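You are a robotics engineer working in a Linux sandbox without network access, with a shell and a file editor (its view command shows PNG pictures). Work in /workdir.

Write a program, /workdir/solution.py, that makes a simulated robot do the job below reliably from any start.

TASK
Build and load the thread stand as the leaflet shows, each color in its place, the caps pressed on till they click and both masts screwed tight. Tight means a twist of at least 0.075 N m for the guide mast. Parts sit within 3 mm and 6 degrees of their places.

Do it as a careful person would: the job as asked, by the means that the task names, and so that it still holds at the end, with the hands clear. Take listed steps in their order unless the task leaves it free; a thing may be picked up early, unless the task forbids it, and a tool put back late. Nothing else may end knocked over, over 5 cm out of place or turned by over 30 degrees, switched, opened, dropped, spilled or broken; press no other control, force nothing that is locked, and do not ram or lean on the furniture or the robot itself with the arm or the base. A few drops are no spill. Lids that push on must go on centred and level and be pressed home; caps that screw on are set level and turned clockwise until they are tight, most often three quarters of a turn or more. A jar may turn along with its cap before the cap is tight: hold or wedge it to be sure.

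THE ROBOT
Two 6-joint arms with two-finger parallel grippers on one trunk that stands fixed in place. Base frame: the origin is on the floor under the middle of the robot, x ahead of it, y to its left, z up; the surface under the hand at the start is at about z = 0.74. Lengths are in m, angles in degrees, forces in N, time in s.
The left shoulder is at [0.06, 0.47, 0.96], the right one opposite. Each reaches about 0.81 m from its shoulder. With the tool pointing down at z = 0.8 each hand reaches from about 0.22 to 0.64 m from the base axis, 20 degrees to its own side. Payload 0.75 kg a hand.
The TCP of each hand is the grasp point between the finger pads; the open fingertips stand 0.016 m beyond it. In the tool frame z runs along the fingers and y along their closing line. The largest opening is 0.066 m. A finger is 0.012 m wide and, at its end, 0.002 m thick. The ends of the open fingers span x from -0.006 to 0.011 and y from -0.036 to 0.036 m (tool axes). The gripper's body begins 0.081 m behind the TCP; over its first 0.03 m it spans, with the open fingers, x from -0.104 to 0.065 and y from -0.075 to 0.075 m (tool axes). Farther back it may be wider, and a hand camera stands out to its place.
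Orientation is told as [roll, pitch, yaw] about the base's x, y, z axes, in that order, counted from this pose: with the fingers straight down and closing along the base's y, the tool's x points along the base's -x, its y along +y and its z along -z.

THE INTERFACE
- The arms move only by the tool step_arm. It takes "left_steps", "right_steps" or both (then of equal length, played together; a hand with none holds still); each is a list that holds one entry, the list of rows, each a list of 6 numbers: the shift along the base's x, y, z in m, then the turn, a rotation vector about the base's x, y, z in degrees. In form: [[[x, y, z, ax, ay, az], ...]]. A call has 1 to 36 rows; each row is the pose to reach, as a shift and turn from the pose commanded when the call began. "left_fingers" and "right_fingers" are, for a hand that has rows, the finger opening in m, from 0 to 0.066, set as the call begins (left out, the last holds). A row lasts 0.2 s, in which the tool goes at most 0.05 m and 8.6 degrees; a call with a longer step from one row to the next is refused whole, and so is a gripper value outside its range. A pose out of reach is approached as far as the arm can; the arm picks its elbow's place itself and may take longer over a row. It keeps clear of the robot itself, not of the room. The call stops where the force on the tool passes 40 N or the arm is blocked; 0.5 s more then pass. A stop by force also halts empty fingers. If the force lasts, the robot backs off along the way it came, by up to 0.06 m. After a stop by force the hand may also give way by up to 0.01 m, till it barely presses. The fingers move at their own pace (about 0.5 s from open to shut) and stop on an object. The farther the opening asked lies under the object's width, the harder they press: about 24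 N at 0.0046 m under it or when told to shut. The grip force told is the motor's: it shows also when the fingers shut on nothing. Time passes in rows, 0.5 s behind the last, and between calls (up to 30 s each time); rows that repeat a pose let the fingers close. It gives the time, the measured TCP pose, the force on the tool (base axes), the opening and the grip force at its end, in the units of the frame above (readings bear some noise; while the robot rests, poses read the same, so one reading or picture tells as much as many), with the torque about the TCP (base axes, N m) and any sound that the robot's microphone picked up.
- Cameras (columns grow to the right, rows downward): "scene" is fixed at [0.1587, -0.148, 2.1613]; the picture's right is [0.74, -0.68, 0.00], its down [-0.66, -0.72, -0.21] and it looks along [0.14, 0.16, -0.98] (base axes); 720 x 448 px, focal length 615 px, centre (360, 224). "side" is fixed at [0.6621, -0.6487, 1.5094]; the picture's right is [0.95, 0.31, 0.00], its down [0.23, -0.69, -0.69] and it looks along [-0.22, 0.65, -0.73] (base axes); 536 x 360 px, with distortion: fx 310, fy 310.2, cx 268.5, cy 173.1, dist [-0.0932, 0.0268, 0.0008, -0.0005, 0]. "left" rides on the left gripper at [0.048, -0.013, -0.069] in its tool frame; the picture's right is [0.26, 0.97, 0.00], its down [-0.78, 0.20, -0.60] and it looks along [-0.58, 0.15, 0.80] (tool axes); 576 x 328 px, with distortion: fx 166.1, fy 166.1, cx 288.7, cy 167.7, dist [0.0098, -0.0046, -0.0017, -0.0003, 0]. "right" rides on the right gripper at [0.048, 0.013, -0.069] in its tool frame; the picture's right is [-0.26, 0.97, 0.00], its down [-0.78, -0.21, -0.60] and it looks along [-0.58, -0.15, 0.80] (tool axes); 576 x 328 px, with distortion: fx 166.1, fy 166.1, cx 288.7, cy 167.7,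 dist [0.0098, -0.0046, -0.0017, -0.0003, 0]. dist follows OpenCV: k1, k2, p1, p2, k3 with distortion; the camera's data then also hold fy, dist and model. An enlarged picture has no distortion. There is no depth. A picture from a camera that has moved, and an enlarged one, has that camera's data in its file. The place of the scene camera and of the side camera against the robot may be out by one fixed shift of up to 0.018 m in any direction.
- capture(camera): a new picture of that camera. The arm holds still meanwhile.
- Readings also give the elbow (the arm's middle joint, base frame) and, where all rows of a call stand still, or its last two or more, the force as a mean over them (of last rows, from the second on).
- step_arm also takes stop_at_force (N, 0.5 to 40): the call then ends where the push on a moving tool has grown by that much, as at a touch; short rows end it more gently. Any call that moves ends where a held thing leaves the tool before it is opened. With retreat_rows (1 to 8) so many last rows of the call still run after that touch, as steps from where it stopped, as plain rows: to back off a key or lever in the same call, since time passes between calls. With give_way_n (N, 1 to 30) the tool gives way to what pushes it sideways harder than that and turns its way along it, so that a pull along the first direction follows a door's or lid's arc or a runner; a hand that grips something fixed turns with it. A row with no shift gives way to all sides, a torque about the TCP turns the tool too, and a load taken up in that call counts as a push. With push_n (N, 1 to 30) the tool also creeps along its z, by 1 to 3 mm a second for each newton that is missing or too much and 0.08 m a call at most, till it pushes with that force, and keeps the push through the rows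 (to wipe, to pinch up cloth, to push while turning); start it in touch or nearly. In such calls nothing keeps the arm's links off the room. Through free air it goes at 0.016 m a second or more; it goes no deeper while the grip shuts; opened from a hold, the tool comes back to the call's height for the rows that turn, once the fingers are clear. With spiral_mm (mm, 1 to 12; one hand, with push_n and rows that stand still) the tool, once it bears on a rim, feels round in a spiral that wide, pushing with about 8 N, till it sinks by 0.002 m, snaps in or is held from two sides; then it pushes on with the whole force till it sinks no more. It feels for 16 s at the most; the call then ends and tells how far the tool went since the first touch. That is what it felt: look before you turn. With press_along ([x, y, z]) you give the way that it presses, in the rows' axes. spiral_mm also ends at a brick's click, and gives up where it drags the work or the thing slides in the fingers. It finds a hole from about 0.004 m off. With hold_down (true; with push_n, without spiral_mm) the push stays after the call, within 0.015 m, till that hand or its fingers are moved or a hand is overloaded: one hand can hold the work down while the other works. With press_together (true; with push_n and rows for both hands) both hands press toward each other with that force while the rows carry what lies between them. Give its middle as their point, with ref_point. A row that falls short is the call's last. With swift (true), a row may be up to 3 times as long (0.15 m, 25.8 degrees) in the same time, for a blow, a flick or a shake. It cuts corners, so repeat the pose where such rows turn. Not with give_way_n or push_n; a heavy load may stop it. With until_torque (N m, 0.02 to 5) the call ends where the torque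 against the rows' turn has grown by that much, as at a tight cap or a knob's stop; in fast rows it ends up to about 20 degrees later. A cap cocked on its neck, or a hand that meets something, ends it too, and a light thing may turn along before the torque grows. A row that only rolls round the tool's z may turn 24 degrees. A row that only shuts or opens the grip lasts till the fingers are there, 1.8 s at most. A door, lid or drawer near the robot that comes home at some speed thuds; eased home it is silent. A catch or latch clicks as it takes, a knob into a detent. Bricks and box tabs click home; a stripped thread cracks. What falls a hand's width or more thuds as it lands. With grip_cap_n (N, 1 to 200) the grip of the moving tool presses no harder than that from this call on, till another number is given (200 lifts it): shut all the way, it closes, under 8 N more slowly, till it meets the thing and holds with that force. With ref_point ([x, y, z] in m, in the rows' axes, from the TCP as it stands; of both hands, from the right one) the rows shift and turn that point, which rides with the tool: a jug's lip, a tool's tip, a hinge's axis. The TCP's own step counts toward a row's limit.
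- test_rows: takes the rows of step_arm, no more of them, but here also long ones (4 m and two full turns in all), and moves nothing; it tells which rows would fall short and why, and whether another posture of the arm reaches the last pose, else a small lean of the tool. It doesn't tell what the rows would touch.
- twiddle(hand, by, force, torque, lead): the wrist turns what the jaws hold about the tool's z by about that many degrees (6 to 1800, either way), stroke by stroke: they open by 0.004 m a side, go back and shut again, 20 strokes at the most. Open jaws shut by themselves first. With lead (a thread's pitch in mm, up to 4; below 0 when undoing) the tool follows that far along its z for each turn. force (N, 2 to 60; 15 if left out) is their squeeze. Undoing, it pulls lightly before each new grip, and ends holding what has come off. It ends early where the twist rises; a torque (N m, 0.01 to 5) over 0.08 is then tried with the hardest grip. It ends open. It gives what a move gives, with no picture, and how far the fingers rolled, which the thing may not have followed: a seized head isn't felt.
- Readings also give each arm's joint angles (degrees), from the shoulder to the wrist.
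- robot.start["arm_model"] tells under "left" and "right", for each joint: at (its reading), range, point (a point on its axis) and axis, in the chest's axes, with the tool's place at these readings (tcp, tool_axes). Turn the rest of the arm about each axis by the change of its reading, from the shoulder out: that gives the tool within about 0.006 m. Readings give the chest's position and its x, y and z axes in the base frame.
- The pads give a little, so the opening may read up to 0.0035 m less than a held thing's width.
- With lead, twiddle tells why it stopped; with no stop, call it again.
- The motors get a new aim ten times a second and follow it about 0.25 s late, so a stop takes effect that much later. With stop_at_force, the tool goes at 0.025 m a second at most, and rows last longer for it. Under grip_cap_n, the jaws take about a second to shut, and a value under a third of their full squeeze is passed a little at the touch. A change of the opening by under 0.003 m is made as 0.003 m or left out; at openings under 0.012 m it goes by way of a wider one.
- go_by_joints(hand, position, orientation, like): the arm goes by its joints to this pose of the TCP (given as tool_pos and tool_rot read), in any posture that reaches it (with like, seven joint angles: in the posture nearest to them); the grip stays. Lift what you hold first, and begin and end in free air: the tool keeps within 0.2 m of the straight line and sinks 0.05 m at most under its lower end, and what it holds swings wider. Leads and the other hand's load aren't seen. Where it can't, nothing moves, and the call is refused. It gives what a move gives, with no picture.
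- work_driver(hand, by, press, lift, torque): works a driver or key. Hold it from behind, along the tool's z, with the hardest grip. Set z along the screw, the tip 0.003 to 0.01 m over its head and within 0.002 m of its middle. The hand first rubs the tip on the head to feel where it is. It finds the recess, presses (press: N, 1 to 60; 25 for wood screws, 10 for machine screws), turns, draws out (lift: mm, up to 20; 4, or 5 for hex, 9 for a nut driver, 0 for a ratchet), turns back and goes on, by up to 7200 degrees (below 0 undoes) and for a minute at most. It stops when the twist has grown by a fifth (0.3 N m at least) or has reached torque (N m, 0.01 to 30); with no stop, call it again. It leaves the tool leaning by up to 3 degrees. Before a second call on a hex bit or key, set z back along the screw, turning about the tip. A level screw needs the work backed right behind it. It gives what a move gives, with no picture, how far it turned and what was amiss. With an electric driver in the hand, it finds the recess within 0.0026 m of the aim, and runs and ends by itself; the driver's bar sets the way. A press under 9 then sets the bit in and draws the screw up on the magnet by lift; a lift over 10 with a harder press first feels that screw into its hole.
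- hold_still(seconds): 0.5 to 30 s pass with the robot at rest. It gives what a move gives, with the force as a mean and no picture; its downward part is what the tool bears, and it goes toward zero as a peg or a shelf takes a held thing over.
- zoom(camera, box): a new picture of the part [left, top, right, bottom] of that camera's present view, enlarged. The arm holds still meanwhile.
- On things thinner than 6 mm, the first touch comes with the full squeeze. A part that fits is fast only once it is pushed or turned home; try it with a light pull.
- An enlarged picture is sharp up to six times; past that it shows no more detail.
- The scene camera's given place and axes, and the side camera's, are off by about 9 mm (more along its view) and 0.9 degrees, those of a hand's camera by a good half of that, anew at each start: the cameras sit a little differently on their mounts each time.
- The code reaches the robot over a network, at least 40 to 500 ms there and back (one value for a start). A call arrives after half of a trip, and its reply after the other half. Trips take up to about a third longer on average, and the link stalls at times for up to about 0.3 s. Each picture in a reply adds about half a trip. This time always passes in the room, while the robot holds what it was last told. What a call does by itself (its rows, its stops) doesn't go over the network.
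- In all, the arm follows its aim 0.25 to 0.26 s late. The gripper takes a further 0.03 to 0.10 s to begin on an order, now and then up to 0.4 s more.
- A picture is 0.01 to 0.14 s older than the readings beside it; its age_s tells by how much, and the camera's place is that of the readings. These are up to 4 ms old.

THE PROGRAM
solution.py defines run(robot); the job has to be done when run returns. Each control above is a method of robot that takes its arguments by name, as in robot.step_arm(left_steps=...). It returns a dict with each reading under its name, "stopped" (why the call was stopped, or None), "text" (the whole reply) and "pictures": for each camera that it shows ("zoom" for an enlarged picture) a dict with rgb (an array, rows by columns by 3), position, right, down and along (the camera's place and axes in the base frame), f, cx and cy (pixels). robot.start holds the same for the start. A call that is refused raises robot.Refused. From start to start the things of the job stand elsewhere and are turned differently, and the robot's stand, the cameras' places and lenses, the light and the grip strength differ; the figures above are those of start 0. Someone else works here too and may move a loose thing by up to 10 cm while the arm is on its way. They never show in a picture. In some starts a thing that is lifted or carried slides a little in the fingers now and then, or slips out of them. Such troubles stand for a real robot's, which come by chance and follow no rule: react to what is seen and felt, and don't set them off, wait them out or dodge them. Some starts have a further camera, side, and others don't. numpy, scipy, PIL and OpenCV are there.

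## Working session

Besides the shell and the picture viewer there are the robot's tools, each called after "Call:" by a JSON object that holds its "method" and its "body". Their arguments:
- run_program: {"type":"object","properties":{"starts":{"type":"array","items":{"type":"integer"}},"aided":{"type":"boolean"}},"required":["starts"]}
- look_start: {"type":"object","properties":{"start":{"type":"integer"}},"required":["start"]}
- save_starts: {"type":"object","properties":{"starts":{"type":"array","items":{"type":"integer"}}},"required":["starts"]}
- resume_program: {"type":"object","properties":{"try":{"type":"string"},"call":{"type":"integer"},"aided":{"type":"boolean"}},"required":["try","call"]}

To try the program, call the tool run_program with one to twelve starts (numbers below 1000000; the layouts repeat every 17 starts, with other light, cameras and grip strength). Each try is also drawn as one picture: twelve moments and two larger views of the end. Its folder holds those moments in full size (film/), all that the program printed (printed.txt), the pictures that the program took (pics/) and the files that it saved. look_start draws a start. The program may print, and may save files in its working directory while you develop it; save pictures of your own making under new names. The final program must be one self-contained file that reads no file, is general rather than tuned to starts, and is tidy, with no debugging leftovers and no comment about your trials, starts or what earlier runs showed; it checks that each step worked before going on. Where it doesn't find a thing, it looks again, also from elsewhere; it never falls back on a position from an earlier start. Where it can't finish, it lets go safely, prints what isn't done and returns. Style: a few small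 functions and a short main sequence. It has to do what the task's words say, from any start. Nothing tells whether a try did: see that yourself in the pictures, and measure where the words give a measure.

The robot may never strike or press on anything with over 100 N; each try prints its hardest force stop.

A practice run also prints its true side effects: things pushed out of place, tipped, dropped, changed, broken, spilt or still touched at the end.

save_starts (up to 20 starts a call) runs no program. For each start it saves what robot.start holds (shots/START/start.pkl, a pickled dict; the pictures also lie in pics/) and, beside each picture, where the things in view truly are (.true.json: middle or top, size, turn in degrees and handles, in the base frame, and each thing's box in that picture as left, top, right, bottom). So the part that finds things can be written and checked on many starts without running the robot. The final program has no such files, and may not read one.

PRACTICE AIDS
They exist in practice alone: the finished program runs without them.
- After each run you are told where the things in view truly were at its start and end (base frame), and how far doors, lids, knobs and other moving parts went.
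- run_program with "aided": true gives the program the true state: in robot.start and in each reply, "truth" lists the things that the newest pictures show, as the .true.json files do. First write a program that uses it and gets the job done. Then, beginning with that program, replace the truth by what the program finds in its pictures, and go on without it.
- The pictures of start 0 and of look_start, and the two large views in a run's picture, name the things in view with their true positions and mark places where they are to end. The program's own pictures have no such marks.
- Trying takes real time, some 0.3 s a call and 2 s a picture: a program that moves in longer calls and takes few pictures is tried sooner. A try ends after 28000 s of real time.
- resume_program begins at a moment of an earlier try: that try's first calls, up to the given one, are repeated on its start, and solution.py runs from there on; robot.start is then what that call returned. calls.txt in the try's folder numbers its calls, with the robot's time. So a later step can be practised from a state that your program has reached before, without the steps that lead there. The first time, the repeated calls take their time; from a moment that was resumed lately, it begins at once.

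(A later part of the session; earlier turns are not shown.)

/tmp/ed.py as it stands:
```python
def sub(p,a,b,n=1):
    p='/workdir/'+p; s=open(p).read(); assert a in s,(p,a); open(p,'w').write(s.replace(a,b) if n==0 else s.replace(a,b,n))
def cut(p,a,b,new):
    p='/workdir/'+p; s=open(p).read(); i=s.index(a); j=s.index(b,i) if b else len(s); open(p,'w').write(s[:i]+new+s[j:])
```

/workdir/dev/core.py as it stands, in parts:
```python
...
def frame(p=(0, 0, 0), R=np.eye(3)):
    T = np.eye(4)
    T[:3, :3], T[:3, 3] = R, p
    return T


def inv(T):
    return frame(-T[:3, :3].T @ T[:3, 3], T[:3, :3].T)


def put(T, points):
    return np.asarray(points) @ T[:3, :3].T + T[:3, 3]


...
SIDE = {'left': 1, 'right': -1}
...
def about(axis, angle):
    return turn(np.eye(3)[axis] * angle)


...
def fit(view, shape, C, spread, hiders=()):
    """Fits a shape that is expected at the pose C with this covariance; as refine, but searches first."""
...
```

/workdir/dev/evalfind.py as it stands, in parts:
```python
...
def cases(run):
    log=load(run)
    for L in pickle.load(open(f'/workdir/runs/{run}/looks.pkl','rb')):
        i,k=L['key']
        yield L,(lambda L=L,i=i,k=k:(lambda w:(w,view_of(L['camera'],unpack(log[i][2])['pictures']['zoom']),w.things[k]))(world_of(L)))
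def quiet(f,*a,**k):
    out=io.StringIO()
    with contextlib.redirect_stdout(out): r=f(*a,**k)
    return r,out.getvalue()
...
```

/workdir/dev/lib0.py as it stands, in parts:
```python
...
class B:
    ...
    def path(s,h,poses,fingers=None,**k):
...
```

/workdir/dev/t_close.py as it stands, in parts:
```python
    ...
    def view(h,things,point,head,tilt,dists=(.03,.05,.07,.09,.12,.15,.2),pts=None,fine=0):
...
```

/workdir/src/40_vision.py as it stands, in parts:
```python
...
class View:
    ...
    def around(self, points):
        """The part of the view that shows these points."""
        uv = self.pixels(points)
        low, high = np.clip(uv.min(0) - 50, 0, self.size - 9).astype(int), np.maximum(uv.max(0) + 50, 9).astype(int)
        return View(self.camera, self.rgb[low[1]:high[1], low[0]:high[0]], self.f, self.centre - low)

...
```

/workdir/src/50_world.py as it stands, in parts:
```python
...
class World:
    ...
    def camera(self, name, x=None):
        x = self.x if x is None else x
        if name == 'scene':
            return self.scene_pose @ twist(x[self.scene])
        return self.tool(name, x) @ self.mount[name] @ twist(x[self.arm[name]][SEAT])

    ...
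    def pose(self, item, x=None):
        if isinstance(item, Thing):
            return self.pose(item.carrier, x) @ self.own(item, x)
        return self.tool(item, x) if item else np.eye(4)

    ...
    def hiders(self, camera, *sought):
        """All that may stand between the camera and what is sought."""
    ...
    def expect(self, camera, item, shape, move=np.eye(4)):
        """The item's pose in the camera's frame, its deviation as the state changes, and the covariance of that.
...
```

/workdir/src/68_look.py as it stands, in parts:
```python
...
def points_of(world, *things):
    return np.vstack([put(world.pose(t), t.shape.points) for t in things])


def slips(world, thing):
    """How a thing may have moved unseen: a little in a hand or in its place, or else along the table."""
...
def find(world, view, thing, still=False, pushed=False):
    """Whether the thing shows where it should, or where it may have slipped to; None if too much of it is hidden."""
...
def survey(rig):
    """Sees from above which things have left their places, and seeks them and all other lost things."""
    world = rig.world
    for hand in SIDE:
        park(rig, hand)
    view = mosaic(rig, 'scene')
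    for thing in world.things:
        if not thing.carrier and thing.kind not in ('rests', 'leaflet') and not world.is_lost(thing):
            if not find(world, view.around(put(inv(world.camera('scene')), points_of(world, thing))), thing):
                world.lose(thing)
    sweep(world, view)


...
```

```bash
cd /workdir; ls dev; for f in build.py tracing.py replay.py record.py looks.py evalfind.py ck.py t_cap.py sweep_all.py plan_all.py; do echo "### $f"; cat dev/$f 2>/dev/null; done; ps aux | grep looks.py | head
```

```text
build.py
bundle.py
ck.py
core.py
dims.py
evalfind.py
layout0.pkl
layout1.pkl
layout10.pkl
layout11.pkl
layout12.pkl
layout13.pkl
layout14.pkl
layout15.pkl
layout16.pkl
layout2.pkl
layout3.pkl
layout4.pkl
layout5.pkl
layout6.pkl
layout7.pkl
layout8.pkl
layout9.pkl
lib0.py
looks.py
maps.py
mont.py
pics.py
plan_all.py
record.py
replay.py
sw_truth
sweep_all.py
t_cap.py
t_close.py
t_collect.py
t_jit.py
t_mast.py
t_pin.py
t_prep.py
t_reach.py
t_swing.py
t_torque.py
trace.py
vis0.py
### build.py
import sys, glob, re
"build.py [test.py | final]: joins src/*.py into solution.py (and dev/core.py for offline use)"
src = ''.join(open(f).read() for f in sorted(glob.glob('/workdir/src/*.py')))
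arg = sys.argv[1] if len(sys.argv) > 1 else None
tr = open('/workdir/dev/trace.py').read()
open('/workdir/dev/core.py', 'w').write(src + tr)
if arg == 'final':
    out = ''.join(l for l in src.splitlines(True) if not l.rstrip().endswith('# DEV')).rstrip() + '\n'
elif arg == 'core':
    sys.exit()
else:
    out = src + tr + (open(arg).read() if arg else '') + '\nrun = spied(run)\n'
compile(out, 'solution.py', 'exec')
open('/workdir/solution.py', 'w').write(out)
print(len(out.splitlines()), 'lines')
### tracing.py
### replay.py
import sys; sys.path.insert(0,'/workdir/dev')
from core import *
import core
KIND={'thread stand base':'base','thread guide':'guide','cone pin':'cone pin','spool pin':'spool pin','cone seat':'seat','thread cone':'cone','thread reel':'reel','wound bobbin':'bobbin'}
class Fake:
    def __init__(s,start): s.start=start
def load(run):
    log=pickle.load(open(f'/workdir/runs/{run}/log.pkl','rb'))
    return log
def views(log):
    "yields (index, rig, view)"
    rig=Rig(Fake(unpack(log[0][2]))); w=rig.world
    yield 0,rig,None
    for i,(name,args,r) in enumerate(log[1:],1):
        if name=='zoom':
            p=unpack(r)['pictures']['zoom']; c=args['camera']
            if c in SIDE: w.moved(c,polish(c,camera_pose(p)@inv(w.mount[c]),w.q[c]))
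            yield i,rig,view_of(c,p)
        elif 'left_tool_pos' in r: rig.take(r)
def mosaic_of(log):
    s=unpack(log[0][2])['pictures']['scene']
    tiles=[unpack(r)['pictures']['zoom'] for n,a,r in log if n=='zoom' and a['camera']=='scene'][:9]
    whole={k:3*s[k] for k in ('f','cx','cy')}; size=tuple(3*np.array(s['rgb'].shape[1::-1]))
    rgb=cv2.resize(s['rgb'],size)
    for t in tiles:
        k=whole['f']/t['f']
        M=np.array([[k,0,whole['cx']-.5-k*(t['cx']-.5)],[0,k,whole['cy']-.5-k*(t['cy']-.5)]])
        cv2.warpAffine(t['rgb'],M,size,rgb,borderMode=cv2.BORDER_TRANSPARENT)
    return view_of('scene',{**whole,'rgb':rgb}),camera_pose(s)
def topdown(v,C,px=.002,x=(1.1,.2),y=(.75,-.75)):
    X,Y=np.meshgrid(np.arange(x[0],x[1],-px),np.arange(y[0],y[1],-px),indexing='ij')
    uv=v.pixels(put(inv(C),np.dstack([X,Y,0*X+TABLE])))
    return cv2.remap(cv2.GaussianBlur(v.rgb,(0,0),px*400),uv.astype(np.float32),None,cv2.INTER_LINEAR)
### record.py
LOOKS = []
_see = World.see
def _recorded(w, view, thing, *a, **k):
    key = (TR['calls'], w.things.index(thing))
    if k.get('near') is None and view.rgb is TR.get('last') and not (LOOKS and LOOKS[-1]['key'] == key):
        ix = lambda c: w.things.index(c) if isinstance(c, Thing) else c
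        cols = sorted(w.columns(view.camera, thing))
        LOOKS.append(dict(key=key, see=TR['n'] + 1, camera=view.camera, cols=cols, P=w.P[np.ix_(cols, cols)].copy(),
                          world={**w.__dict__, 'P': None, 'table': None, 'x': w.x.copy(), 'q': dict(w.q), 'width': dict(w.width),
                                 'things': [dict(t.__dict__, shape=None, carrier=ix(t.carrier)) for t in w.things]}))
    return _see(w, view, thing, *a, **k)
World.see = _recorded
_picture = Rig.picture
def _kept(*a, **k):
    view = _picture(*a, **k); TR['last'] = view.rgb; return view
Rig.picture = _kept
### looks.py
"looks.py run [upto]: replays a try's own program and saves the state before each World.see (not in sweeps) to looks.pkl"
import sys, os, glob, pickle, io, contextlib, re, numpy as np, cv2
run, upto = sys.argv[1], int(sys.argv[2]) if len(sys.argv) > 2 else 10**6
d = f'/workdir/runs/{run}/'
G = {'__name__': 'sol'}; exec(compile(open(d + 'solution.py').read(), 'solution.py', 'exec'), G)
log = pickle.load(open(d + 'log.pkl', 'rb')); upto = min(upto, len(log) - 1)
zooms = sorted(glob.glob(d + 'pics/*_zoom.png'), key=lambda f: int(os.path.basename(f).split('_')[0]))
class Stop(BaseException): pass
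class Refused(Exception): pass
class Fake:
    Refused = Refused
    def __init__(s): s.start = G['unpack'](log[0][2]); s.i = s.z = 0
    def __getattr__(s, name):
        def f(**k):
            if s.i >= upto: raise Stop
            n, a, r = log[s.i + 1]
            if name == 'go_by_joints' and (n != name or np.abs(np.subtract(a['like'], k['like'])).max() > 0.2): raise Refused('replay')
            if n != name: print('DIVERGED', s.i, file=sys.stderr); raise Stop
            s.i += 1; r = G['unpack'](r); G['TR']['calls'] = s.i
            if n == 'zoom':
                if s.z < len(zooms):
                    im = cv2.imread(zooms[s.z])[..., ::-1].copy()
                    if np.abs(im.astype(int) - r['pictures']['zoom']['rgb']).mean() < 3: r['pictures']['zoom']['rgb'] = im
                s.z += 1
            return r
        return f
G['TR']['draw'] = 0
exec(open('/workdir/dev/record.py').read(), G)
os.chdir('/tmp'); fake = Fake()
main = G['run'].__closure__[0].cell_contents
with contextlib.redirect_stdout(io.StringIO()):
    try: main(fake)
    except Stop: pass
    except Exception as e: print('EXC', repr(e), file=sys.stderr)
pickle.dump(G['LOOKS'], open(d + 'looks.pkl', 'wb')); print(run, fake.i, len(G['LOOKS']), flush=True)
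### evalfind.py
"evalfind.py mode run...: runs find on recorded looks"
import sys, os, io, contextlib, copy; sys.path.insert(0,'/workdir/dev')
from replay import *
core.TR['draw']=0
def world_of(L):
    w=World.__new__(World); w.__dict__.update(copy.deepcopy(L['world']))
    w.P=np.zeros((len(w.x),)*2); w.P[np.ix_(L['cols'],L['cols'])]=L['P']
    ts=[Thing(t['kind'],None,None,None) for t in w.things]
    for t,s in zip(ts,w.things): t.__dict__.update(s,shape=SHAPES[s['kind']],carrier=ts[s['carrier']] if isinstance(s['carrier'],int) else s['carrier'])
    w.things=ts; return w
def cases(run):
    log=load(run)
    for L in pickle.load(open(f'/workdir/runs/{run}/looks.pkl','rb')):
        i,k=L['key']
        yield L,(lambda L=L,i=i,k=k:(lambda w:(w,view_of(L['camera'],unpack(log[i][2])['pictures']['zoom']),w.things[k]))(world_of(L)))
def quiet(f,*a,**k):
    out=io.StringIO()
    with contextlib.redirect_stdout(out): r=f(*a,**k)
    return r,out.getvalue()
def draw(w,v,t,name,before=None):
    im=v.rgb.copy(); h=w.hiders(v.camera,t)
    for C,col in ((before,(255,0,0)),(inv(w.camera(v.camera))@w.pose(t),(0,255,0))):
        if C is not None:
            for p in v.outline(t.shape,C,h,8)[1]: cv2.circle(im,tuple(int(c) for c in p*16),11,col,-1,cv2.LINE_AA,4)
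    cv2.putText(im,name,(4,16),0,.55,(0,255,255),1,cv2.LINE_AA); os.makedirs('/tmp/ev',exist_ok=True); cv2.imwrite(f'/tmp/ev/{name}.jpg',im[...,::-1])
if __name__=='__main__':
    mode=sys.argv[1]
    for run in sys.argv[2:]:
        n=0; t0=time.process_time()
        txt=open(f'/workdir/runs/{run}/trace.txt').read().splitlines(); touched=set(); on=False
        for l in txt:
            if ' read ' in l: on=True
            if ' grip ' in l: on=False
            if l.startswith('   see') and on: touched.add(int(l.split()[1]))
        for L,make in cases(run):
            s=L['world']['things'][L['key'][1]]
            if s['carrier'] not in SIDE or L['camera']=='scene': continue
            pushed=L['see'] in touched
            w,v,t=make(); old=w.own(t); C=inv(w.camera(v.camera))@w.pose(t); name='%s_%d'%(run[:3]+run[9:],L['see'])
            if mode!='held':
                if pushed or n%3: n+=not pushed; continue
                quiet(find,w,v,t); ref=w.own(t); w,v,t=make(); d=(4,9,17)[n//3%3]
                t.pose=inv(w.tool(t.carrier))@raised(w.tool(t.carrier)@t.pose,d*MM); old=ref
            ok,out=quiet(find,w,v,t,False,pushed); n+=1
            x=untwist(inv(old)@w.own(t)); r,f0,f1=core.TR['rethink']
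            if not ok or abs(x[:3]).max()>2*MM:
                print(name,t.kind,'push' if pushed else '',ok,'d',fmt(x[:3]/MM),'r',fmt(x[3:5]/DEG),'sh %.2f %.2f x%.2f'%(f0.share,f1.share,f1.merit/max(f0.merit,1e-3)),d if mode!='held' else '',flush=True); draw(w,v,t,name,C)
        print(run,n,'looks %.0f s'%(time.process_time()-t0),flush=True)
### ck.py
"ck.py run call [out]: replays a try's own program on its log up to that call (trace numbering) and saves a checkpoint"
import sys, os, glob, pickle, io, contextlib, re, numpy as np, cv2
run, upto = sys.argv[1], int(sys.argv[2])
d = f'/workdir/runs/{run}/'
G = {'__name__': 'sol'}; exec(compile(open(d + 'solution.py').read(), 'solution.py', 'exec'), G)
log = pickle.load(open(d + 'log.pkl', 'rb'))
zooms = sorted(glob.glob(d + 'pics/*_zoom.png'), key=lambda f: int(os.path.basename(f).split('_')[0]))
class Stop(BaseException): pass
class Refused(Exception): pass
class Fake:
    Refused = Refused
    def __init__(s):
        s.start = G['unpack'](log[0][2]); s.i = s.z = s.refused = 0
    def __getattr__(s, name):
        def f(**k):
            if s.i >= upto: raise Stop
            n, a, r = log[s.i + 1]
            if name == 'go_by_joints' and (n != name or np.abs(np.subtract(a['like'], k['like'])).max() > 0.2):
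                s.refused += 1; raise Refused('replay')
            assert n == name, (s.i, n, name)
            s.i += 1; r = G['unpack'](r); G['TR']['calls'] = s.i
            if n == 'zoom':
                if s.z < len(zooms):
                    im = cv2.imread(zooms[s.z])[..., ::-1].copy()
                    if np.abs(im.astype(int) - r['pictures']['zoom']['rgb']).mean() < 3: r['pictures']['zoom']['rgb'] = im
                s.z += 1
            return r
        return f
G['TR']['draw'] = 0
rigs = []; init = G['Rig'].__init__
def hook(self, robot): rigs.append(self); init(self, robot)
G['Rig'].__init__ = hook
os.chdir('/tmp'); fake = Fake()
main = G['run'].__closure__[0].cell_contents
with contextlib.redirect_stdout(open('/tmp/ck_%s_%d.txt' % (run, upto), 'w')):
    try: main(fake)
    except Stop: pass
os.chdir(d); G['checkpoint'](rigs[0], str(upto))
print('resume at call', upto + fake.refused)
### t_cap.py
def run(robot):
    import glob
    q=np.array(robot.start['right_tool_pos'])
    best=min(glob.glob('/workdir/runs/033_start*/ck_[0-9]*.pkl'),key=lambda f:norm(np.array(pickle.load(open(f,'rb'))['reading']['right_tool_pos'])-q))
    rig,_=restore(robot,best); world=rig.world; print(best)
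    cap=next(t for t in world.all('cap') if t.carrier in SIDE)
    pins=[p for p in world.all('spool pin') if not any(c.carrier is p for c in world.all('cap'))]
    mid=np.mean([world.pose(t)[:3,3] for t in world.all('cap')],0)
    pins.sort(key=lambda p:-norm(world.pose(p)[:3,3]-mid))
    for pin in pins:
        site=Site(pin,(0,0),76,65,3)
        bring(rig,cap if not cap.done else nearest(world,'cap',site),site,click_on)
### sweep_all.py
"first sweep on every saved mosaic; keeps the state just before the masts are sought"
import sys, glob, os; sys.path.insert(0,'/workdir/dev')
from replay import *
core.TR['draw']=0
import io, contextlib
COUNTS={k:s.count for k,s in SOUGHT.items()}
def first(run):
    log=load(run)
    rig=Rig(Fake(unpack(log[0][2]))); w=rig.world
    for n,a,r in log[1:]:
        if n=='zoom' and a['camera']=='scene': break
        if 'left_tool_pos' in r: rig.take(r)
    v,C=mosaic_of(log)
    return rig,v
if __name__=='__main__':
    os.makedirs('/tmp/sw',exist_ok=True)
    for run in sys.argv[1:]:
        rig,v=first(run); w=rig.world
        out=io.StringIO(); t0=time.process_time()
        with contextlib.redirect_stdout(out):
            [w.add(k,frame([.5,0,-9])) for k,c in COUNTS.items() for _ in range(c)]; sweep(w,v); lost=w.lost()
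        truth=pickle.load(open(f'/workdir/dev/sw_truth/{run}.pkl','rb')) if os.path.exists(f'/workdir/dev/sw_truth/{run}.pkl') else []
        bad=[]
        for k,p,c in truth:
            m=SHAPES[k].middle; uv=v.pixels(put(c,m))
            ok=[t for t in w.all(k) if t not in lost and norm(v.pixels(put(inv(w.camera('scene'))@w.pose(t),m))-uv)<(6 if k!='leaflet' else 40) and w.pose(t)[:3,2]@p[:3,2]>.98 and (k not in('base','block') or w.pose(t)[:3,0]@p[:3,0]>.98)]
            if not ok: bad.append(k)
        sc={}
        for l in out.getvalue().splitlines():
            if 'scan' in l: k,x=l.split('scan ')[1].split(' |'); sc.setdefault(k,sorted(map(int,x.split(',')))[::-1])
        print(run,'lost',[str(t) for t in lost],'bad',bad,'%.0fs'%(time.process_time()-t0),len(w.table),' '.join('%s %d/%d'%(k[:4],x[COUNTS[k]-1],x[COUNTS[k]]) for k,x in sc.items()),flush=True)
        pickle.dump([(t.kind,w.pose(t),inv(w.camera('scene'))@w.pose(t)) for t in w.things if t not in lost],open(f'/tmp/sw/{run}.pkl','wb'))
        im=v.rgb.copy()
        for t in w.things:
            if t not in lost:
                for p in v.outline(t.shape,inv(w.camera('scene'))@w.pose(t),(),4)[1]: cv2.circle(im,tuple(int(c) for c in p),2,(0,255,0),-1)
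        cv2.imwrite(f'/tmp/sw/{run}.jpg',topdown(View('scene',im,v.f,v.centre),w.camera('scene'),px=.002,x=(.9,.2),y=(.7,-.7))[...,::-1])
### plan_all.py
import sys; sys.path.insert(0,'/workdir/dev')
from core import *
import itertools
def world_of(n):
    L,table=pickle.load(open('/workdir/dev/layout%d.pkl'%n,'rb')); w=World(np.eye(4)); w.table=table
    for h in SIDE: w.q[h]=parked(h); w.width[h]=.066
    for k,T in L: w.add(k,T)
    furnish(w); return w
def go(w,thing,site,out):
    for leg in range(3):
        t0=time.time()
        try: hold,stop=Planner(w,thing).next_leg(site)
        except Failed as e: out.append('**%s FAIL %s**'%(thing.kind,TR.get('why'))); break
        cost,hand,grip=hold.cost,hold.hand,hold.grip
        tilt=np.arctan2(grip[0,2],-grip[2,2])/DEG if thing.kind!='guide' else np.arccos(-grip[2,2])/DEG
        if thing.kind!='guide' and grip[1,1]*np.sign(grip[0,2])<0: tilt=-abs(tilt)
        p=put(grip,PAD)/MM
        if cost>7 or stop is not site or leg or thing.kind in('mast','guide'): out.append('%s%s%.0f'%(thing.kind[0]+thing.kind[-1] if leg==0 else '>',hand[0].upper(),tilt)+('@%.0f'%p[2] if thing.kind=='mast' else '@%.0f'%p[1] if thing.kind=='guide' else '')+':%.0f'%cost+('(%.0fs)'%(time.time()-t0) if time.time()-t0>3 else ''))
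        w.reset(thing,hold.tools[-1]@inv(hold.grip)); roll=np.arcsin(hold.tools[0][2,1])/DEG
        if abs(roll)>3: out[-1:]=[''.join(out[-1:])+'r%.0f'%roll]
        if stop is site: break
    w.reset(thing,site.pose(w)); thing.done=True
if __name__=='__main__':
  for n in map(int,sys.argv[1:]):
    w=world_of(n); base=w.all('base')[0]; out=[]; t0=time.time()
    def each(kind,sites):
        r=[]
        for s in sites: t=nearest(w,kind,s) if kind not in('cone','reel') else [t for t in w.all(kind) if not t.done][0]; go(w,t,s,out); r.append(t)
        return r
    far=lambda xys:sorted(xys,key=lambda xy:-put(w.pose(base),np.r_[xy,0]*MM)[1])
    pins=each('cone pin',[Site(base,xy,21,8) for xy in far(CONE_HOLES)])
    each('seat',[Site(p,(0,0),90,13) for p in pins[::-1]]); each('cone',[Site(p,(0,0),90,17) for p in pins[::-1]])
    pins=each('spool pin',[Site(base,xy,21,8) for xy in far(SPOOL_HOLES)])
    each('reel',[Site(p,(0,0),76,13) for p in pins[::-1]]); each('cap',[Site(p,(0,0),76,65) for p in pins])
    each('bobbin',[Site(base,BOBBIN_STUD,38,21,8)]); each('mast',[Site(base,xy,35,21) for xy in far(MAST_STUDS)])
    each('guide',[Site(base,(35,0),195,181)])
    print(n,'%.0fs'%(time.time()-t0),' '.join(out).replace(' >','>'),flush=True)
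agent     9785  0.0  0.0   3528  2416 ?        S    12:34   0:00 xargs -L1 -P2 python dev/looks.py
agent     9999  0.0  0.0   4324  2632 ?        S    12:44   0:00 grep looks.py
```

```bash
cd /workdir; cat dev/trace.py; cat /tmp/jobs.txt; cat /tmp/looks.txt | tail -5; ls runs | tail -40 | tr '\n' ' '; df -h /workdir | tail -1
```

```text
# ---- dev only
import pickle, time, os, sys, traceback
np.set_printoptions(linewidth=220, suppress=True, precision=2)
TR = dict(n=0, calls=0, t0=time.time(), log=[], verbose=1, pics=0)
def fmt(x): return '[' + ' '.join('%.1f' % v for v in x) + ']'
def trace(kind, *a):
    if kind == 'see':
        view, shape, C, x, hiders, share, surprise, item, moved = a
        TR['n'] += 1
        name = getattr(item, 'kind', 'finger').replace(' ', '_')
        uv0 = view.outline(shape, C, hiders, 9)[1]; uv = view.outline(shape, C @ twist(x), hiders, 6)[1]
        print('   see %d #%d %s %s n%d sh %.2f sur %.1f d%s r%s%s' % (TR['n'], TR['calls'], view.camera[0], name, len(uv), share, surprise, fmt(x[:3] / MM), fmt(x[3:] / DEG), ' MOVED %.0f' % moved if moved > 4 else ''))
        if TR.get('draw', 1):
            im = view.rgb.copy()
            for u, col in ((uv0, (255, 0, 0)), (uv, (0, 255, 0))):
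                for p in u: cv2.circle(im, tuple(int(c) for c in p * 16), 11, col, -1, cv2.LINE_AA, 4)
            cv2.putText(im, '%d %s %s %.2f' % (TR['n'], view.camera, name, share), (4, 16), 0, .55, (0, 255, 255), 1, cv2.LINE_AA)
            cv2.imwrite(TR.get('dir', '') + 'see_%04d.jpg' % TR['n'], im[..., ::-1], [cv2.IMWRITE_JPEG_QUALITY, 88])
    elif kind == 'rethink':
        thing, move, f0, f1 = a; x = untwist(move @ twist(f1.x)); TR['rethink'] = (x, f0, f1)
        if f1.merit > 1.02 * f0.merit: print('   rethink %s d%s r%s sh %.2f -> %.2f merit x%.2f' % (thing, fmt(x[:3] / MM), fmt(x[3:] / DEG), f0.share, f1.share, f1.merit / max(f0.merit, 1e-3)))
    elif kind == 'drive':
        hand, slack, err, r = a
        if TR['verbose'] > 1 or r['stopped']:
            print('   drive #%d %s t%.0f slack %s err %s F %s w %.1f %s' % (TR['calls'], hand[0], r['clock'], np.round(slack / DEG, 2), np.round(err / DEG, 2), fmt(r[hand + '_ft_force']), r[hand + '_width'] / MM, r['stopped'] or ''))
    elif kind == 'settle':
        if TR['verbose'] > 1: print('   settle', a[0][0], np.round(a[1], 2), np.round(a[2], 2))
    else:
        print('#%d' % TR['calls'], kind, *a)
class Spy:
    "records every call; pictures are kept as png bytes"
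    def __init__(s, robot):
        s.robot, s.start, s.Refused = robot, robot.start, robot.Refused
        TR['log'].append(('start', {}, s.pack(robot.start)))
    def pack(s, r):
        r = dict(r)
        r['pictures'] = {k: {**p, 'rgb': cv2.imencode('.jpg', p['rgb'], [cv2.IMWRITE_JPEG_QUALITY, 97, cv2.IMWRITE_JPEG_SAMPLING_FACTOR, cv2.IMWRITE_JPEG_SAMPLING_FACTOR_444])[1]} for k, p in r.get('pictures', {}).items()}
        return r
    def __getattr__(s, name):
        def f(**k):
            r = getattr(s.robot, name)(**k); TR['calls'] += 1
            TR['log'].append((name, k, s.pack(r)))
            extra = [l for l in r.get('text', '').splitlines() if not l.startswith(('clock', 'left', 'right', 'chest')) and name != 'zoom']
            if extra: print('#%d TEXT' % TR['calls'], extra)
            if 'truth' in r: TR['truth'] = r['truth']
            return r
        return f
def unpack(r):
    r = dict(r); r['pictures'] = {k: {**p, 'rgb': cv2.imdecode(p['rgb'], 1)} for k, p in r['pictures'].items()}; return r
def spied(main):
    def run(robot):
        out = sys.stdout; sys.stdout = open('trace.txt', 'w', buffering=1)
        try: main(Spy(robot))
        except Exception as e: traceback.print_exc(file=sys.stdout); out.write('EXC %r\n' % e)
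        finally:
            sys.stdout = out
            for l in open('trace.txt'):
                if l[0] not in ' #T' or l.startswith('Trying'): print(l[:110].rstrip())
            pickle.dump(TR['log'], open('log.pkl', 'wb')); print('real time %.0f s, cpu %.0f s, calls %d' % (time.time() - TR['t0'], time.process_time(), TR['calls']))
    return run
def checkpoint(rig, name, **extra):
    w = rig.world; ix = lambda c: w.things.index(c) if isinstance(c, Thing) else c
    things = [dict(t.__dict__, shape=None, carrier=ix(t.carrier)) for t in w.things]
    pickle.dump(dict(world={**w.__dict__, 'things': things}, slack=rig.slack, lens=rig.lens, reading={k: v for k, v in rig.reading.items() if k != 'pictures'}, extra=extra), open('ck_%s.pkl' % name, 'wb'))
    print('CK', name, 'call', TR['calls'])
def restore(robot, path):
    d = pickle.load(open(path, 'rb')); rig = Rig.__new__(Rig); w = World.__new__(World); w.__dict__.update(d['world'])
    ts = [Thing(t['kind'], None, None, None) for t in w.things]
    for t, s in zip(ts, w.things): t.__dict__.update(s, shape=SHAPES[s['kind']], carrier=ts[s['carrier']] if isinstance(s['carrier'], int) else s['carrier'])
    w.things = ts; rig.sounds = ''; rig.world, rig.robot, rig.slack, rig.lens, rig.reading = w, robot, d['slack'], d['lens'], d['reading']
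    return rig, d['extra']
037_start70 110
037_start68 104
037_start57 76
037_start71 84
037_start73 55
037_start75 66
037_start69 25
037_start77 516
037_start72 800
037_start65 592
037_start67 326
037_start76 396
033_start45
033_start47
033_start48
033_start50
033_start51
033_start55
033_start56
033_start60
029_start34
029_start35
029_start39
029_start41
037_start77 516 295
037_start72 799 489
037_start67 326 210
037_start65 592 412
037_start76 396 295
022_start22 022_start28 023_start22 023_start28 024_start22 025_start22 025_start28 026_start22 027_start22 028_start22 029_start34 029_start35 029_start39 029_start41 030_start35 031_start35 032_start35 033_start45 033_start47 033_start48 033_start50 033_start51 033_start55 033_start56 033_start60 034_start45 035_start47 036_start45 037_start57 037_start65 037_start67 037_start68 037_start69 037_start70 037_start71 037_start72 037_start73 037_start75 037_start76 037_start77 /dev/vda        252G  6.5G   75G   8% /
```

```bash
cd /workdir; for s in 57 65 67 68 69 70 71 72 73 75 76 77; do echo "== $s"; grep -n -i -E "drive #.*(left the|slip|empty|leav)" runs/037_start$s/trace.txt | cut -c1-230 | head -4; grep -i -E "TEXT.*(thud|heard)" runs/037_start$s/trace.txt | cut -c1-200 | head -3; done; for r in runs/033_start* runs/029_start*; do echo "== $r"; grep -n -i -E "drive #" $r/trace.txt | cut -c1-230 | head -3; done
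```

```text
== 57
== 65
#503 TEXT ['heard: snap']
#536 TEXT ['heard: snap']
#591 TEXT ['heard: thud, thud']
== 67
== 68
== 69
== 70
== 71
199:   drive #152 r t210 slack [-0.26  2.33 -3.56  0.27  3.13 -1.23] err [-0.09  1.23 -3.16  0.07  2.88 -1.03] F [-6.4 -7.7 0.4] w 0.0 stopped in row 6 (right hand): the held thing left the tool; the commanded pose is now the meas
== 72
#376 TEXT ['heard: snap']
#403 TEXT ['heard: snap']
== 73
#111 TEXT ['heard: thud']
== 75
== 76
#386 TEXT ['heard: snap']
== 77
454:   drive #359 l t527 slack [-14.11  -1.01 -19.09  43.29  13.9  -36.42] err [-13.94  -2.11 -18.69  43.09  13.65 -36.22] F [-0.9 -0.6 -0.9] w 0.0 stopped in row 1 (left hand): the held thing left the tool; the commanded pose is 
637:   drive #516 l t783 slack [ 0.06  0.71 -0.12 -0.55  0.14  0.24] err [ 0.23 -0.39  0.28 -0.75  0.39  0.44] F [1.8 -1.8 0.2] w 0.0 stopped in row 12 (left hand): the held thing left the tool; the commanded pose is now the measu
== runs/033_start45
586:   drive #398 r t638 slack [ 0.29  5.48  2.4  -0.05  2.86  0.86] err [ 0.12  4.38  2.   -0.25  2.61  0.66] F [-2.7 -3.8 1.1] w 13.7 stopped in row 11 (right hand): the force on the tool passed its limit at 42 N (the readings a
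== runs/033_start47
545:   drive #398 r t777 slack [-0.26  3.75  1.66 -0.23  0.46 -0.12] err [-0.09  2.65  1.26 -0.03  0.21  0.08] F [-0.3 0.0 -3.6] w 14.7 stopped in row 11 (right hand): the force on the tool passed its limit at 46 N (the readings a
== runs/033_start48
== runs/033_start50
== runs/033_start51
456:   drive #345 r t651 slack [-0.2   3.66  2.82 -0.18  4.94  0.09] err [-0.03  2.56  2.42  0.02  4.69 -0.11] F [-1.1 0.1 -3.9] w 0.0 stopped in row 3 (right hand): the force on the tool passed its limit at 45 N (the readings are
== runs/033_start55
== runs/033_start56
== runs/033_start60
== runs/029_start34
1:   drive #1 l t4 slack [ 0.39  0.19  0.13 -0.32  0.43  0.89] err [ 0.56  1.29 -0.27 -0.32  0.68  0.69] F [1.0 -6.9 4.5] w 65.9 
2:   drive #2 r t7 slack [ 0.2  -0.19  0.14  0.2   0.89 -0.27] err [ 0.03  0.91 -0.26  0.    0.64 -0.07] F [0.8 8.1 3.5] w 65.9 
32:   drive #12 r t30 slack [-0.25  0.15  0.51  0.29 -1.71 -0.18] err [-0.08 -0.95  0.91  0.09 -1.46  0.02] F [-8.3 -9.9 0.7] w 65.9 
== runs/029_start35
1:   drive #1 l t3 slack [ 0.11  0.07  0.61 -0.1  -0.13  0.37] err [0.28 1.17 0.21 0.1  0.12 0.17] F [0.6 -7.1 5.1] w 65.9 
2:   drive #2 r t7 slack [ 0.58 -0.5   0.39  0.09  0.56  0.22] err [ 0.41  0.6  -0.01 -0.11  0.31  0.42] F [0.7 8.1 2.7] w 65.9 
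32:   drive #12 r t26 slack [-0.06  0.58  0.02  0.13 -1.55 -0.05] err [ 0.11 -0.52  0.42  0.33 -1.3  -0.25] F [-7.5 -5.9 0.9] w 65.9 
== runs/029_start39
1:   drive #1 l t3 slack [ 0.48  0.65  0.27 -0.22 -0.07  0.95] err [ 0.65  1.75 -0.13 -0.02  0.18  0.75] F [0.7 -5.9 4.8] w 66.0 
2:   drive #2 r t7 slack [-0.16 -0.18 -0.03  0.4   0.66 -0.25] err [-0.33  0.92 -0.43  0.2   0.41 -0.05] F [0.5 8.1 2.4] w 66.0 
32:   drive #12 r t27 slack [-0.46 -0.01  0.5   0.69 -1.44 -0.98] err [-0.29 -1.11  0.9   0.49 -1.19 -0.78] F [-8.3 -5.4 1.2] w 66.0 
== runs/029_start41
1:   drive #1 l t4 slack [ 0.07  0.06  0.14 -0.21  0.15  0.64] err [ 0.24  1.16 -0.26 -0.01  0.4   0.44] F [1.3 -8.6 3.2] w 65.9 
2:   drive #2 r t7 slack [ 0.28 -0.18  0.14  0.1   0.58 -0.28] err [ 0.11  0.92 -0.26 -0.1   0.33 -0.08] F [0.4 8.4 2.6] w 65.9 
32:   drive #12 r t26 slack [-0.43  0.18  0.4   0.57 -1.43 -0.57] err [-0.26 -0.92  0.8   0.77 -1.18 -0.37] F [-7.0 -7.7 0.7] w 65.9 
```

```bash
cd /workdir; sed -n 185,235p runs/037_start71/trace.txt | cut -c1-170; echo ......; sed -n 440,470p runs/037_start77/trace.txt | cut -c1-170; echo .....; sed -n 610,660p runs/037_start77/trace.txt | cut -c1-170
```

```text
#141 == leg cone pin right cost 0.3 goal held t193
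   see 136 #144 r base n152 sh 0.73 sur 0.2 d[0.2 -0.3 -0.1] r[-0.0 0.0 0.0]
   see 137 #145 r base n144 sh 0.77 sur 1.2 d[-0.1 -0.0 -0.2] r[-0.0 0.0 -0.0]
   see 138 #145 r cone_pin n74 sh 0.55 sur 1.6 d[3.9 -0.1 1.8] r[-0.1 -5.1 1.2] MOVED 6
   see 139 #147 r base n117 sh 0.80 sur 0.1 d[-0.2 0.1 -0.0] r[-0.0 0.0 -0.0]
   see 140 #148 r base n104 sh 0.79 sur 0.3 d[-0.0 -0.0 0.1] r[-0.0 0.0 -0.0]
   see 141 #148 r cone_pin n80 sh 0.42 sur 1.5 d[0.7 -0.0 7.3] r[-0.2 -1.7 -2.3] MOVED 184
   see 142 #148 r cone_pin n61 sh 0.55 sur 2.6 d[4.4 -0.3 47.6] r[-0.8 -13.3 -2.2] MOVED 757
#148 over [6.2 4.9 75.7]
   see 143 #150 r base n107 sh 0.82 sur 1.1 d[-0.4 -0.3 -0.9] r[-0.0 0.1 -0.1]
   see 144 #151 r base n81 sh 0.76 sur 0.4 d[-0.0 0.0 -0.0] r[0.0 0.0 -0.0]
   see 145 #151 r cone_pin n83 sh 0.62 sur 3.2 d[-3.3 -0.2 -5.4] r[-1.6 -8.2 -6.2] MOVED 58
#151 over [4.8 3.6 36.4]
#152 TEXT ['stopped in row 6 (right hand): the held thing left the tool; the commanded pose is now the measured one']
   drive #152 r t210 slack [-0.26  2.33 -3.56  0.27  3.13 -1.23] err [-0.09  1.23 -3.16  0.07  2.88 -1.03] F [-6.4 -7.7 0.4] w 0.0 stopped in row 6 (right hand): the held
Trying again, as the right hand was stopped: stopped in row 6 (right hand): the held thing left the tool; the commanded pose is now the measured one.
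   see 146 #164 s base n354 sh 0.73 sur 1.4 d[-1.7 0.1 4.2] r[0.0 -0.1 -0.1] MOVED 12
   see 147 #164 s guide n205 sh 0.85 sur 0.7 d[0.3 -0.2 -0.8] r[-0.1 -0.7 -0.0]
   see 148 #164 s block n139 sh 0.84 sur 0.6 d[0.4 -0.8 -1.8] r[-0.0 0.0 0.0]
   see 149 #164 s cap n73 sh 0.89 sur 0.2 d[0.1 -0.1 -0.7] r[0.0 -0.0 0.0]
   see 150 #164 s cap n69 sh 0.77 sur 0.1 d[0.1 -0.2 -0.4] r[0.0 -0.0 0.0]
   see 151 #164 s cone n119 sh 0.85 sur 0.8 d[0.3 -0.4 -2.5] r[-0.1 -0.0 -0.3]
   see 152 #164 s cone n111 sh 0.77 sur 1.3 d[0.7 0.9 -3.3] r[0.1 -0.0 0.4]
   see 153 #164 s cone n111 sh 0.60 sur 1.2 d[-0.5 -0.2 1.3] r[-0.1 0.2 0.8]
   see 154 #164 s seat n86 sh 0.92 sur 0.1 d[0.0 0.0 -0.2] r[0.0 -0.0 -0.0]
   see 155 #164 s seat n82 sh 0.89 sur 0.3 d[-0.1 -0.1 1.1] r[0.0 0.0 0.0]
   see 156 #164 s seat n85 sh 0.85 sur 0.2 d[-0.0 -0.1 0.3] r[0.0 -0.0 -0.0]
   see 157 #164 s reel n82 sh 0.82 sur 0.2 d[-0.0 0.0 0.4] r[-0.0 0.0 0.1]
   see 158 #164 s reel n92 sh 0.82 sur 0.7 d[-0.6 -0.1 2.2] r[0.0 0.0 0.1]
   see 159 #164 s mast n117 sh 0.82 sur 0.2 d[0.3 -0.2 0.1] r[-0.1 -0.1 0.0]
   see 160 #164 s mast n116 sh 0.74 sur 0.3 d[1.3 0.6 -0.3] r[-0.1 0.1 -0.0]
   see 161 #164 s bobbin n57 sh 0.87 sur 0.1 d[-0.0 0.2 0.5] r[-0.0 -0.0 0.3]
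#164 scan cone pin |78,85,75,94,94
#164 scan cone pin |78,85,75,94,94
#164 scan cone pin |78,85,75,94,94
   see 162 #166 r base n272 sh 0.79 sur 1.0 d[-0.1 0.3 1.0] r[0.1 -0.1 0.1]
#176 scan cone pin |82,80,80,73,81
#176 scan cone pin |82,80,80,73,81
#176 scan cone pin |82,80,80,73,81
#186 scan cone pin |69,61,70,67,57
#186 scan cone pin |69,61,70,67,57
#186 scan cone pin |69,61,70,67,57
#196 scan cone pin |96,90,102,100,96
#196 scan cone pin |96,90,102,100,96
#196 scan cone pin |96,90,102,100,96
   see 163 #196 r cone_pin n30 sh 0.82 sur 3.1 d[-6.5 4.7 -3.5] r[2.3 1.5 -0.0]
   see 164 #198 r cone_pin n0 sh 0.00 sur 0.0 d[0.0 0.0 0.0] r[0.0 0.0 0.0]
   see 165 #198 r cone_pin n0 sh 0.00 sur 0.0 d[0.0 0.0 0.0] r[0.0 0.0 0.0]
   see 166 #200 r cone_pin n0 sh 0.00 sur 0.0 d[0.0 0.0 0.0] r[0.0 0.0 0.0]
   see 167 #200 r cone_pin n0 sh 0.00 sur 0.0 d[0.0 0.0 0.0] r[0.0 0.0 0.0]
   see 168 #202 r cone_pin n44 sh 0.91 sur 0.3 d[0.1 -1.3 0.2] r[-0.1 -0.0 -0.0]
......
   see 339 #347 r base n103 sh 0.93 sur 1.9 d[-0.2 -0.1 -0.0] r[-0.1 0.2 -0.0]
   see 340 #347 r cone_pin n52 sh 0.69 sur 1.8 d[0.0 -0.2 0.5] r[1.8 2.9 0.0] MOVED 8
   see 341 #347 r seat n136 sh 0.72 sur 2.3 d[-0.9 -1.3 0.9] r[2.5 -2.1 -0.0]
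#347 left seat [-0.3 -0.0 0.1] tilt [0.1 0.3]
#347 == leg seat left cost 3.2 goal  t500
#350 swung left [0.1 -0.6 0.4 -0.1 -0.4 0.3]
   see 342 #352 l seat n204 sh 0.62 sur 1.8 d[0.7 -0.7 -1.8] r[-0.0 0.0 0.5]
   see 343 #354 l seat n232 sh 0.71 sur 0.5 d[0.3 0.1 -0.3] r[0.0 0.0 -0.0]
#355 at [-2.9 0.7 0.4]
#356 grip seat 20.3
   see 344 #358 l seat n182 sh 0.18 sur 2.3 d[0.6 -0.4 9.8] r[-1.5 1.2 0.2] MOVED 86
   see 345 #358 l seat n153 sh 0.46 sur 3.4 d[-5.2 1.3 -25.6] r[1.0 8.8 -0.1] MOVED 646
#358 == leg seat left cost 2.8 goal held t523
#359 TEXT ['stopped in row 1 (left hand): the held thing left the tool; the commanded pose is now the measured one']
   drive #359 l t527 slack [-14.11  -1.01 -19.09  43.29  13.9  -36.42] err [-13.94  -2.11 -18.69  43.09  13.65 -36.22] F [-0.9 -0.6 -0.9] w 0.0 stopped in row 1 (left han
Trying again, as the left hand was stopped: stopped in row 1 (left hand): the held thing left the tool; the commanded pose is now the measured one.
#363 swung left [-0.1 0.4 0.3 0.4 0.5 -0.2]
   see 346 #373 s base n352 sh 0.76 sur 1.2 d[0.7 0.3 3.8] r[-0.0 -0.0 0.0]
   see 347 #373 s guide n240 sh 0.99 sur 0.0 d[0.0 0.0 0.1] r[0.0 0.0 -0.0]
   see 348 #373 s block n164 sh 0.77 sur 0.4 d[-0.1 -0.1 -0.4] r[-0.0 -0.1 0.0]
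   see 349 #373 s cap n85 sh 0.86 sur 0.4 d[-0.3 0.0 -1.1] r[0.0 -0.0 0.0]
   see 350 #373 s cap n85 sh 0.85 sur 0.3 d[-0.3 -0.1 -0.9] r[0.0 -0.0 0.0]
   see 351 #373 s cone n137 sh 0.83 sur 1.3 d[-0.5 0.7 -3.4] r[0.1 0.1 0.0]
   see 352 #373 s cone n134 sh 0.78 sur 0.4 d[-0.1 0.1 -0.6] r[0.0 0.0 -0.1]
   see 353 #373 s cone n126 sh 0.70 sur 0.6 d[0.1 -0.2 0.4] r[-0.1 -0.0 0.4]
   see 354 #373 s seat n95 sh 0.86 sur 0.3 d[-0.3 0.2 -0.9] r[0.0 -0.0 -0.0]
   see 355 #373 s reel n109 sh 0.82 sur 0.5 d[0.4 -0.3 1.3] r[-0.0 0.0 -0.3]
   see 356 #373 s reel n109 sh 0.84 sur 0.4 d[0.2 -0.3 1.2] r[-0.0 -0.0 -0.4]
   see 357 #373 s mast n153 sh 0.81 sur 0.1 d[0.2 0.0 0.0] r[-0.0 -0.0 -0.0]
   see 358 #373 s mast n140 sh 0.72 sur 0.2 d[0.9 -0.2 -0.3] r[0.0 0.0 0.0]
   see 359 #373 s bobbin n66 sh 0.89 sur 0.4 d[0.4 0.4 1.4] r[0.0 -0.0 0.1]
.....
   see 449 #499 l base n16 sh 1.00 sur 0.1 d[0.0 0.0 -0.0] r[0.0 -0.0 -0.0]
   see 450 #499 l cone_pin n5 sh 0.00 sur 0.0 d[0.0 0.0 0.0] r[0.0 0.0 0.0]
   see 451 #499 l seat n1 sh 0.00 sur 0.0 d[0.0 0.0 0.0] r[0.0 0.0 0.0]
   see 452 #499 l cone n237 sh 0.76 sur 0.5 d[0.0 -0.1 -0.0] r[0.0 -0.1 -0.5]
#499 over [0.5 1.1 78.5]
#500 read [0.5 0.1 57.6] [2.7 -2.6 3.9]
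   see 453 #501 l base n15 sh 1.00 sur 0.2 d[0.3 -0.5 0.0] r[-0.0 -0.0 -0.2]
   see 454 #502 l base n23 sh 1.00 sur 1.6 d[0.3 0.1 0.6] r[-0.0 -0.1 -0.0]
   see 455 #502 l cone_pin n0 sh 0.00 sur 0.0 d[0.0 0.0 0.0] r[0.0 0.0 0.0]
   see 456 #502 l seat n18 sh 0.61 sur 0.9 d[0.1 0.4 0.7] r[0.2 0.7 0.0]
   see 457 #502 l cone n237 sh 0.75 sur 0.4 d[-0.1 -0.1 0.0] r[0.0 -0.1 -0.2]
#502 seen [-0.2 0.2 57.1] entry 73
#503 down [-0.0 0.1 0.9] [-2.7 3.4 5.6]
   see 458 #506 l base n26 sh 0.97 sur 0.4 d[-0.5 0.4 -0.2] r[0.0 -0.0 0.1]
   see 459 #507 l base n35 sh 1.00 sur 1.1 d[-0.0 -0.0 -0.4] r[0.0 0.0 0.0]
   see 460 #507 l cone_pin n20 sh 0.68 sur 0.3 d[0.0 0.0 0.2] r[-0.4 0.2 0.0]
   see 461 #507 l seat n12 sh 1.00 sur 0.9 d[-0.5 -0.0 0.2] r[-0.8 -0.6 0.0]
   see 462 #507 l cone n194 sh 0.74 sur 0.6 d[0.1 -0.1 1.1] r[-0.4 0.1 -0.0]
#507 left yellow cone [0.1 -0.2 0.8] tilt [0.1 -0.2]
#507 == leg red cone left cost 0.9 goal  t764
   see 463 #509 l cone n246 sh 0.84 sur 0.6 d[0.8 -0.3 -0.1] r[0.1 -0.1 -1.4]
   see 464 #511 l cone n251 sh 0.86 sur 2.1 d[0.3 -0.7 -0.5] r[-0.2 -0.2 -0.9]
#512 at [-0.2 1.1 -0.4]
#513 grip red cone 35.1
   see 465 #515 l cone n238 sh 0.79 sur 0.4 d[0.4 -0.7 -0.4] r[-0.3 -0.2 0.2]
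#515 == leg red cone left cost 0.3 goal held t778
#516 TEXT ['stopped in row 12 (left hand): the held thing left the tool; the commanded pose is now the measured one']
   drive #516 l t783 slack [ 0.06  0.71 -0.12 -0.55  0.14  0.24] err [ 0.23 -0.39  0.28 -0.75  0.39  0.44] F [1.8 -1.8 0.2] w 0.0 stopped in row 12 (left hand): the held 
Trying again, as the left hand was stopped: stopped in row 12 (left hand): the held thing left the tool; the commanded pose is now the measured one.
   see 466 #528 s base n329 sh 0.81 sur 1.1 d[0.7 0.3 3.7] r[-0.0 -0.0 0.0]
   see 467 #528 s guide n240 sh 0.99 sur 0.1 d[0.0 0.0 0.2] r[0.0 0.0 -0.0]
   see 468 #528 s block n164 sh 0.77 sur 0.4 d[-0.1 -0.2 -0.6] r[-0.0 -0.1 0.0]
   see 469 #528 s cap n85 sh 0.87 sur 0.4 d[-0.4 0.0 -1.2] r[0.0 -0.0 -0.0]
   see 470 #528 s cap n85 sh 0.86 sur 0.3 d[-0.3 -0.1 -0.9] r[0.0 0.0 0.0]
   see 471 #528 s reel n109 sh 0.83 sur 0.4 d[0.4 -0.3 1.4] r[-0.0 -0.0 -0.3]
   see 472 #528 s reel n109 sh 0.82 sur 0.5 d[0.4 -0.5 1.6] r[-0.0 -0.0 -0.3]
   see 473 #528 s mast n153 sh 0.81 sur 0.0 d[0.1 0.0 0.0] r[-0.0 -0.0 0.0]
   see 474 #528 s mast n140 sh 0.71 sur 0.2 d[0.8 -0.1 -0.3] r[0.0 0.0 0.0]
   see 475 #528 s bobbin n66 sh 0.89 sur 0.4 d[0.4 0.4 1.4] r[0.0 -0.0 0.0]
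#528 scan cone |73,67,61,61,58
#528 scan cone |73,67,61,61,58
#528 scan cone |73,67,61,61,58
   see 476 #530 r base n219 sh 0.73 sur 0.7 d[-0.1 -0.3 0.5] r[-0.0 -0.1 0.1]
#540 scan cone |67,65,71,54,53
#540 scan cone |67,65,71,54,53
#540 scan cone |67,65,71,54,53
#550 scan cone |74,72,67,64,63
#550 scan cone |74,72,67,64,63
#550 scan cone |74,72,67,64,63
#560 scan cone |71,76,77,69,68
#560 scan cone |71,76,77,69,68
```

```bash
cd /workdir; cat > /tmp/e1.py <<'EOF'
exec(open('/tmp/ed.py').read())
# tri-state callers
sub('src/68_look.py',"""            if not find(world, view.around(put(inv(world.camera('scene')), points_of(world, thing))), thing):
""","""            if find(world, view.around(put(inv(world.camera('scene')), points_of(world, thing))), thing) is False:
""")
EOF
python /tmp/e1.py; python dev/build.py core
cat > dev/evalturn.py <<'EOF'
"merit of the turned pose against the kept one, in recorded looks"
import sys; sys.path.insert(0,'/workdir/dev')
from evalfind import *
for run in sys.argv[1:]:
    out={}
    for L,make in cases(run):
        s=L['world']['things'][L['key'][1]]
        if L['camera']=='scene' or s['carrier'] is not None or s['kind'] not in('base','mast','block'): continue
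        if s['kind']=='base' and any(t['carrier'] in SIDE or t['done'] for t in L['world']['things']): continue
        w,v,t=make()
        if s['kind']=='mast' and w.pose(t)[2,2]>.7: continue
        ok,_=quiet(find,w,v,t)
        middle = frame(put(w.pose(t), t.shape.middle))
        move = inv(w.pose(t)) @ middle @ frame(R=about(2, np.pi)) @ inv(middle) @ w.pose(t)
        h=w.hiders(v.camera,t); C=inv(w.camera(v.camera))@w.pose(t)
        f=[fit(v,t.shape,C@m,w.expect(v.camera,t,t.shape,m)[2]+4*slips(w,t),h) for m in (np.eye(4),move)]
        out.setdefault(t.kind,[]).append('%.2f(%.0f)'%(f[1].merit/max(f[0].merit,1e-3),100*f[0].share))
    print(run,' | '.join(k+' '+' '.join(x[:8]) for k,x in out.items()),flush=True)
EOF
python dev/evalturn.py $(ls runs/*/looks.pkl | cut -d/ -f2)
```

```text
033_start45 base 0.74(88) 0.62(79) 0.67(79) 0.63(83) 0.61(80) 0.62(84) 0.79(88)
033_start47 base 0.69(84) 0.63(77) 0.62(79) 0.69(86) 0.68(75) 0.63(84) 0.82(89)
033_start48 
037_start57 base 0.71(84) 0.66(79) 0.65(76) 0.60(72) 0.59(78) 0.61(83) 0.53(84) 0.77(86)
037_start65 base 0.71(85) 0.60(78) 0.66(76) 0.68(69) 0.64(70) 0.70(80) 0.65(81) 0.61(86) | mast 1.66(52) 1.37(69)
037_start67 base 0.69(87) 0.61(79) 0.67(78) 0.65(73) 0.68(77) 0.61(80) 0.59(84) 0.63(87)
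037_start68 base 0.65(87) 0.64(74) 0.65(76) 0.65(81) 0.65(78) 0.64(82) 0.99(75) 0.82(86)
037_start69 base 1.48(64) 1.50(63) 1.58(58) 1.19(59) 1.60(60)
037_start70 base 0.70(80) 0.70(73) 0.64(79) 0.69(86) 0.65(82) 0.64(83) 0.89(80) 0.82(88)
037_start71 base 0.73(87) 0.64(78) 0.67(78) 0.70(83) 0.57(78) 0.65(79) 0.73(86) 0.78(90)
037_start72 base 0.78(86) 0.59(79) 0.67(79) 0.73(83) 0.66(79) 0.68(79) 0.82(79) 0.79(82) | mast 0.54(66) 0.45(65) 0.46(45) 0.45(68) 0.66(76) 0.43(67) 0.50(75)
037_start73 base 0.67(82) 0.62(76) 0.67(75) 0.57(73) 0.60(81) 0.63(83)
037_start75 base 0.67(68) 0.55(77) 0.65(77) 0.70(85) 0.65(80) 0.60(84)
037_start76 base 0.72(84) 0.66(77) 0.60(79) 0.65(70) 0.65(78) 0.60(79) 0.55(85) 0.59(88)
037_start77 base 0.74(81) 0.64(75) 0.62(77) 0.60(78) 0.62(77) 0.63(83) 0.57(81) 0.59(87)
```

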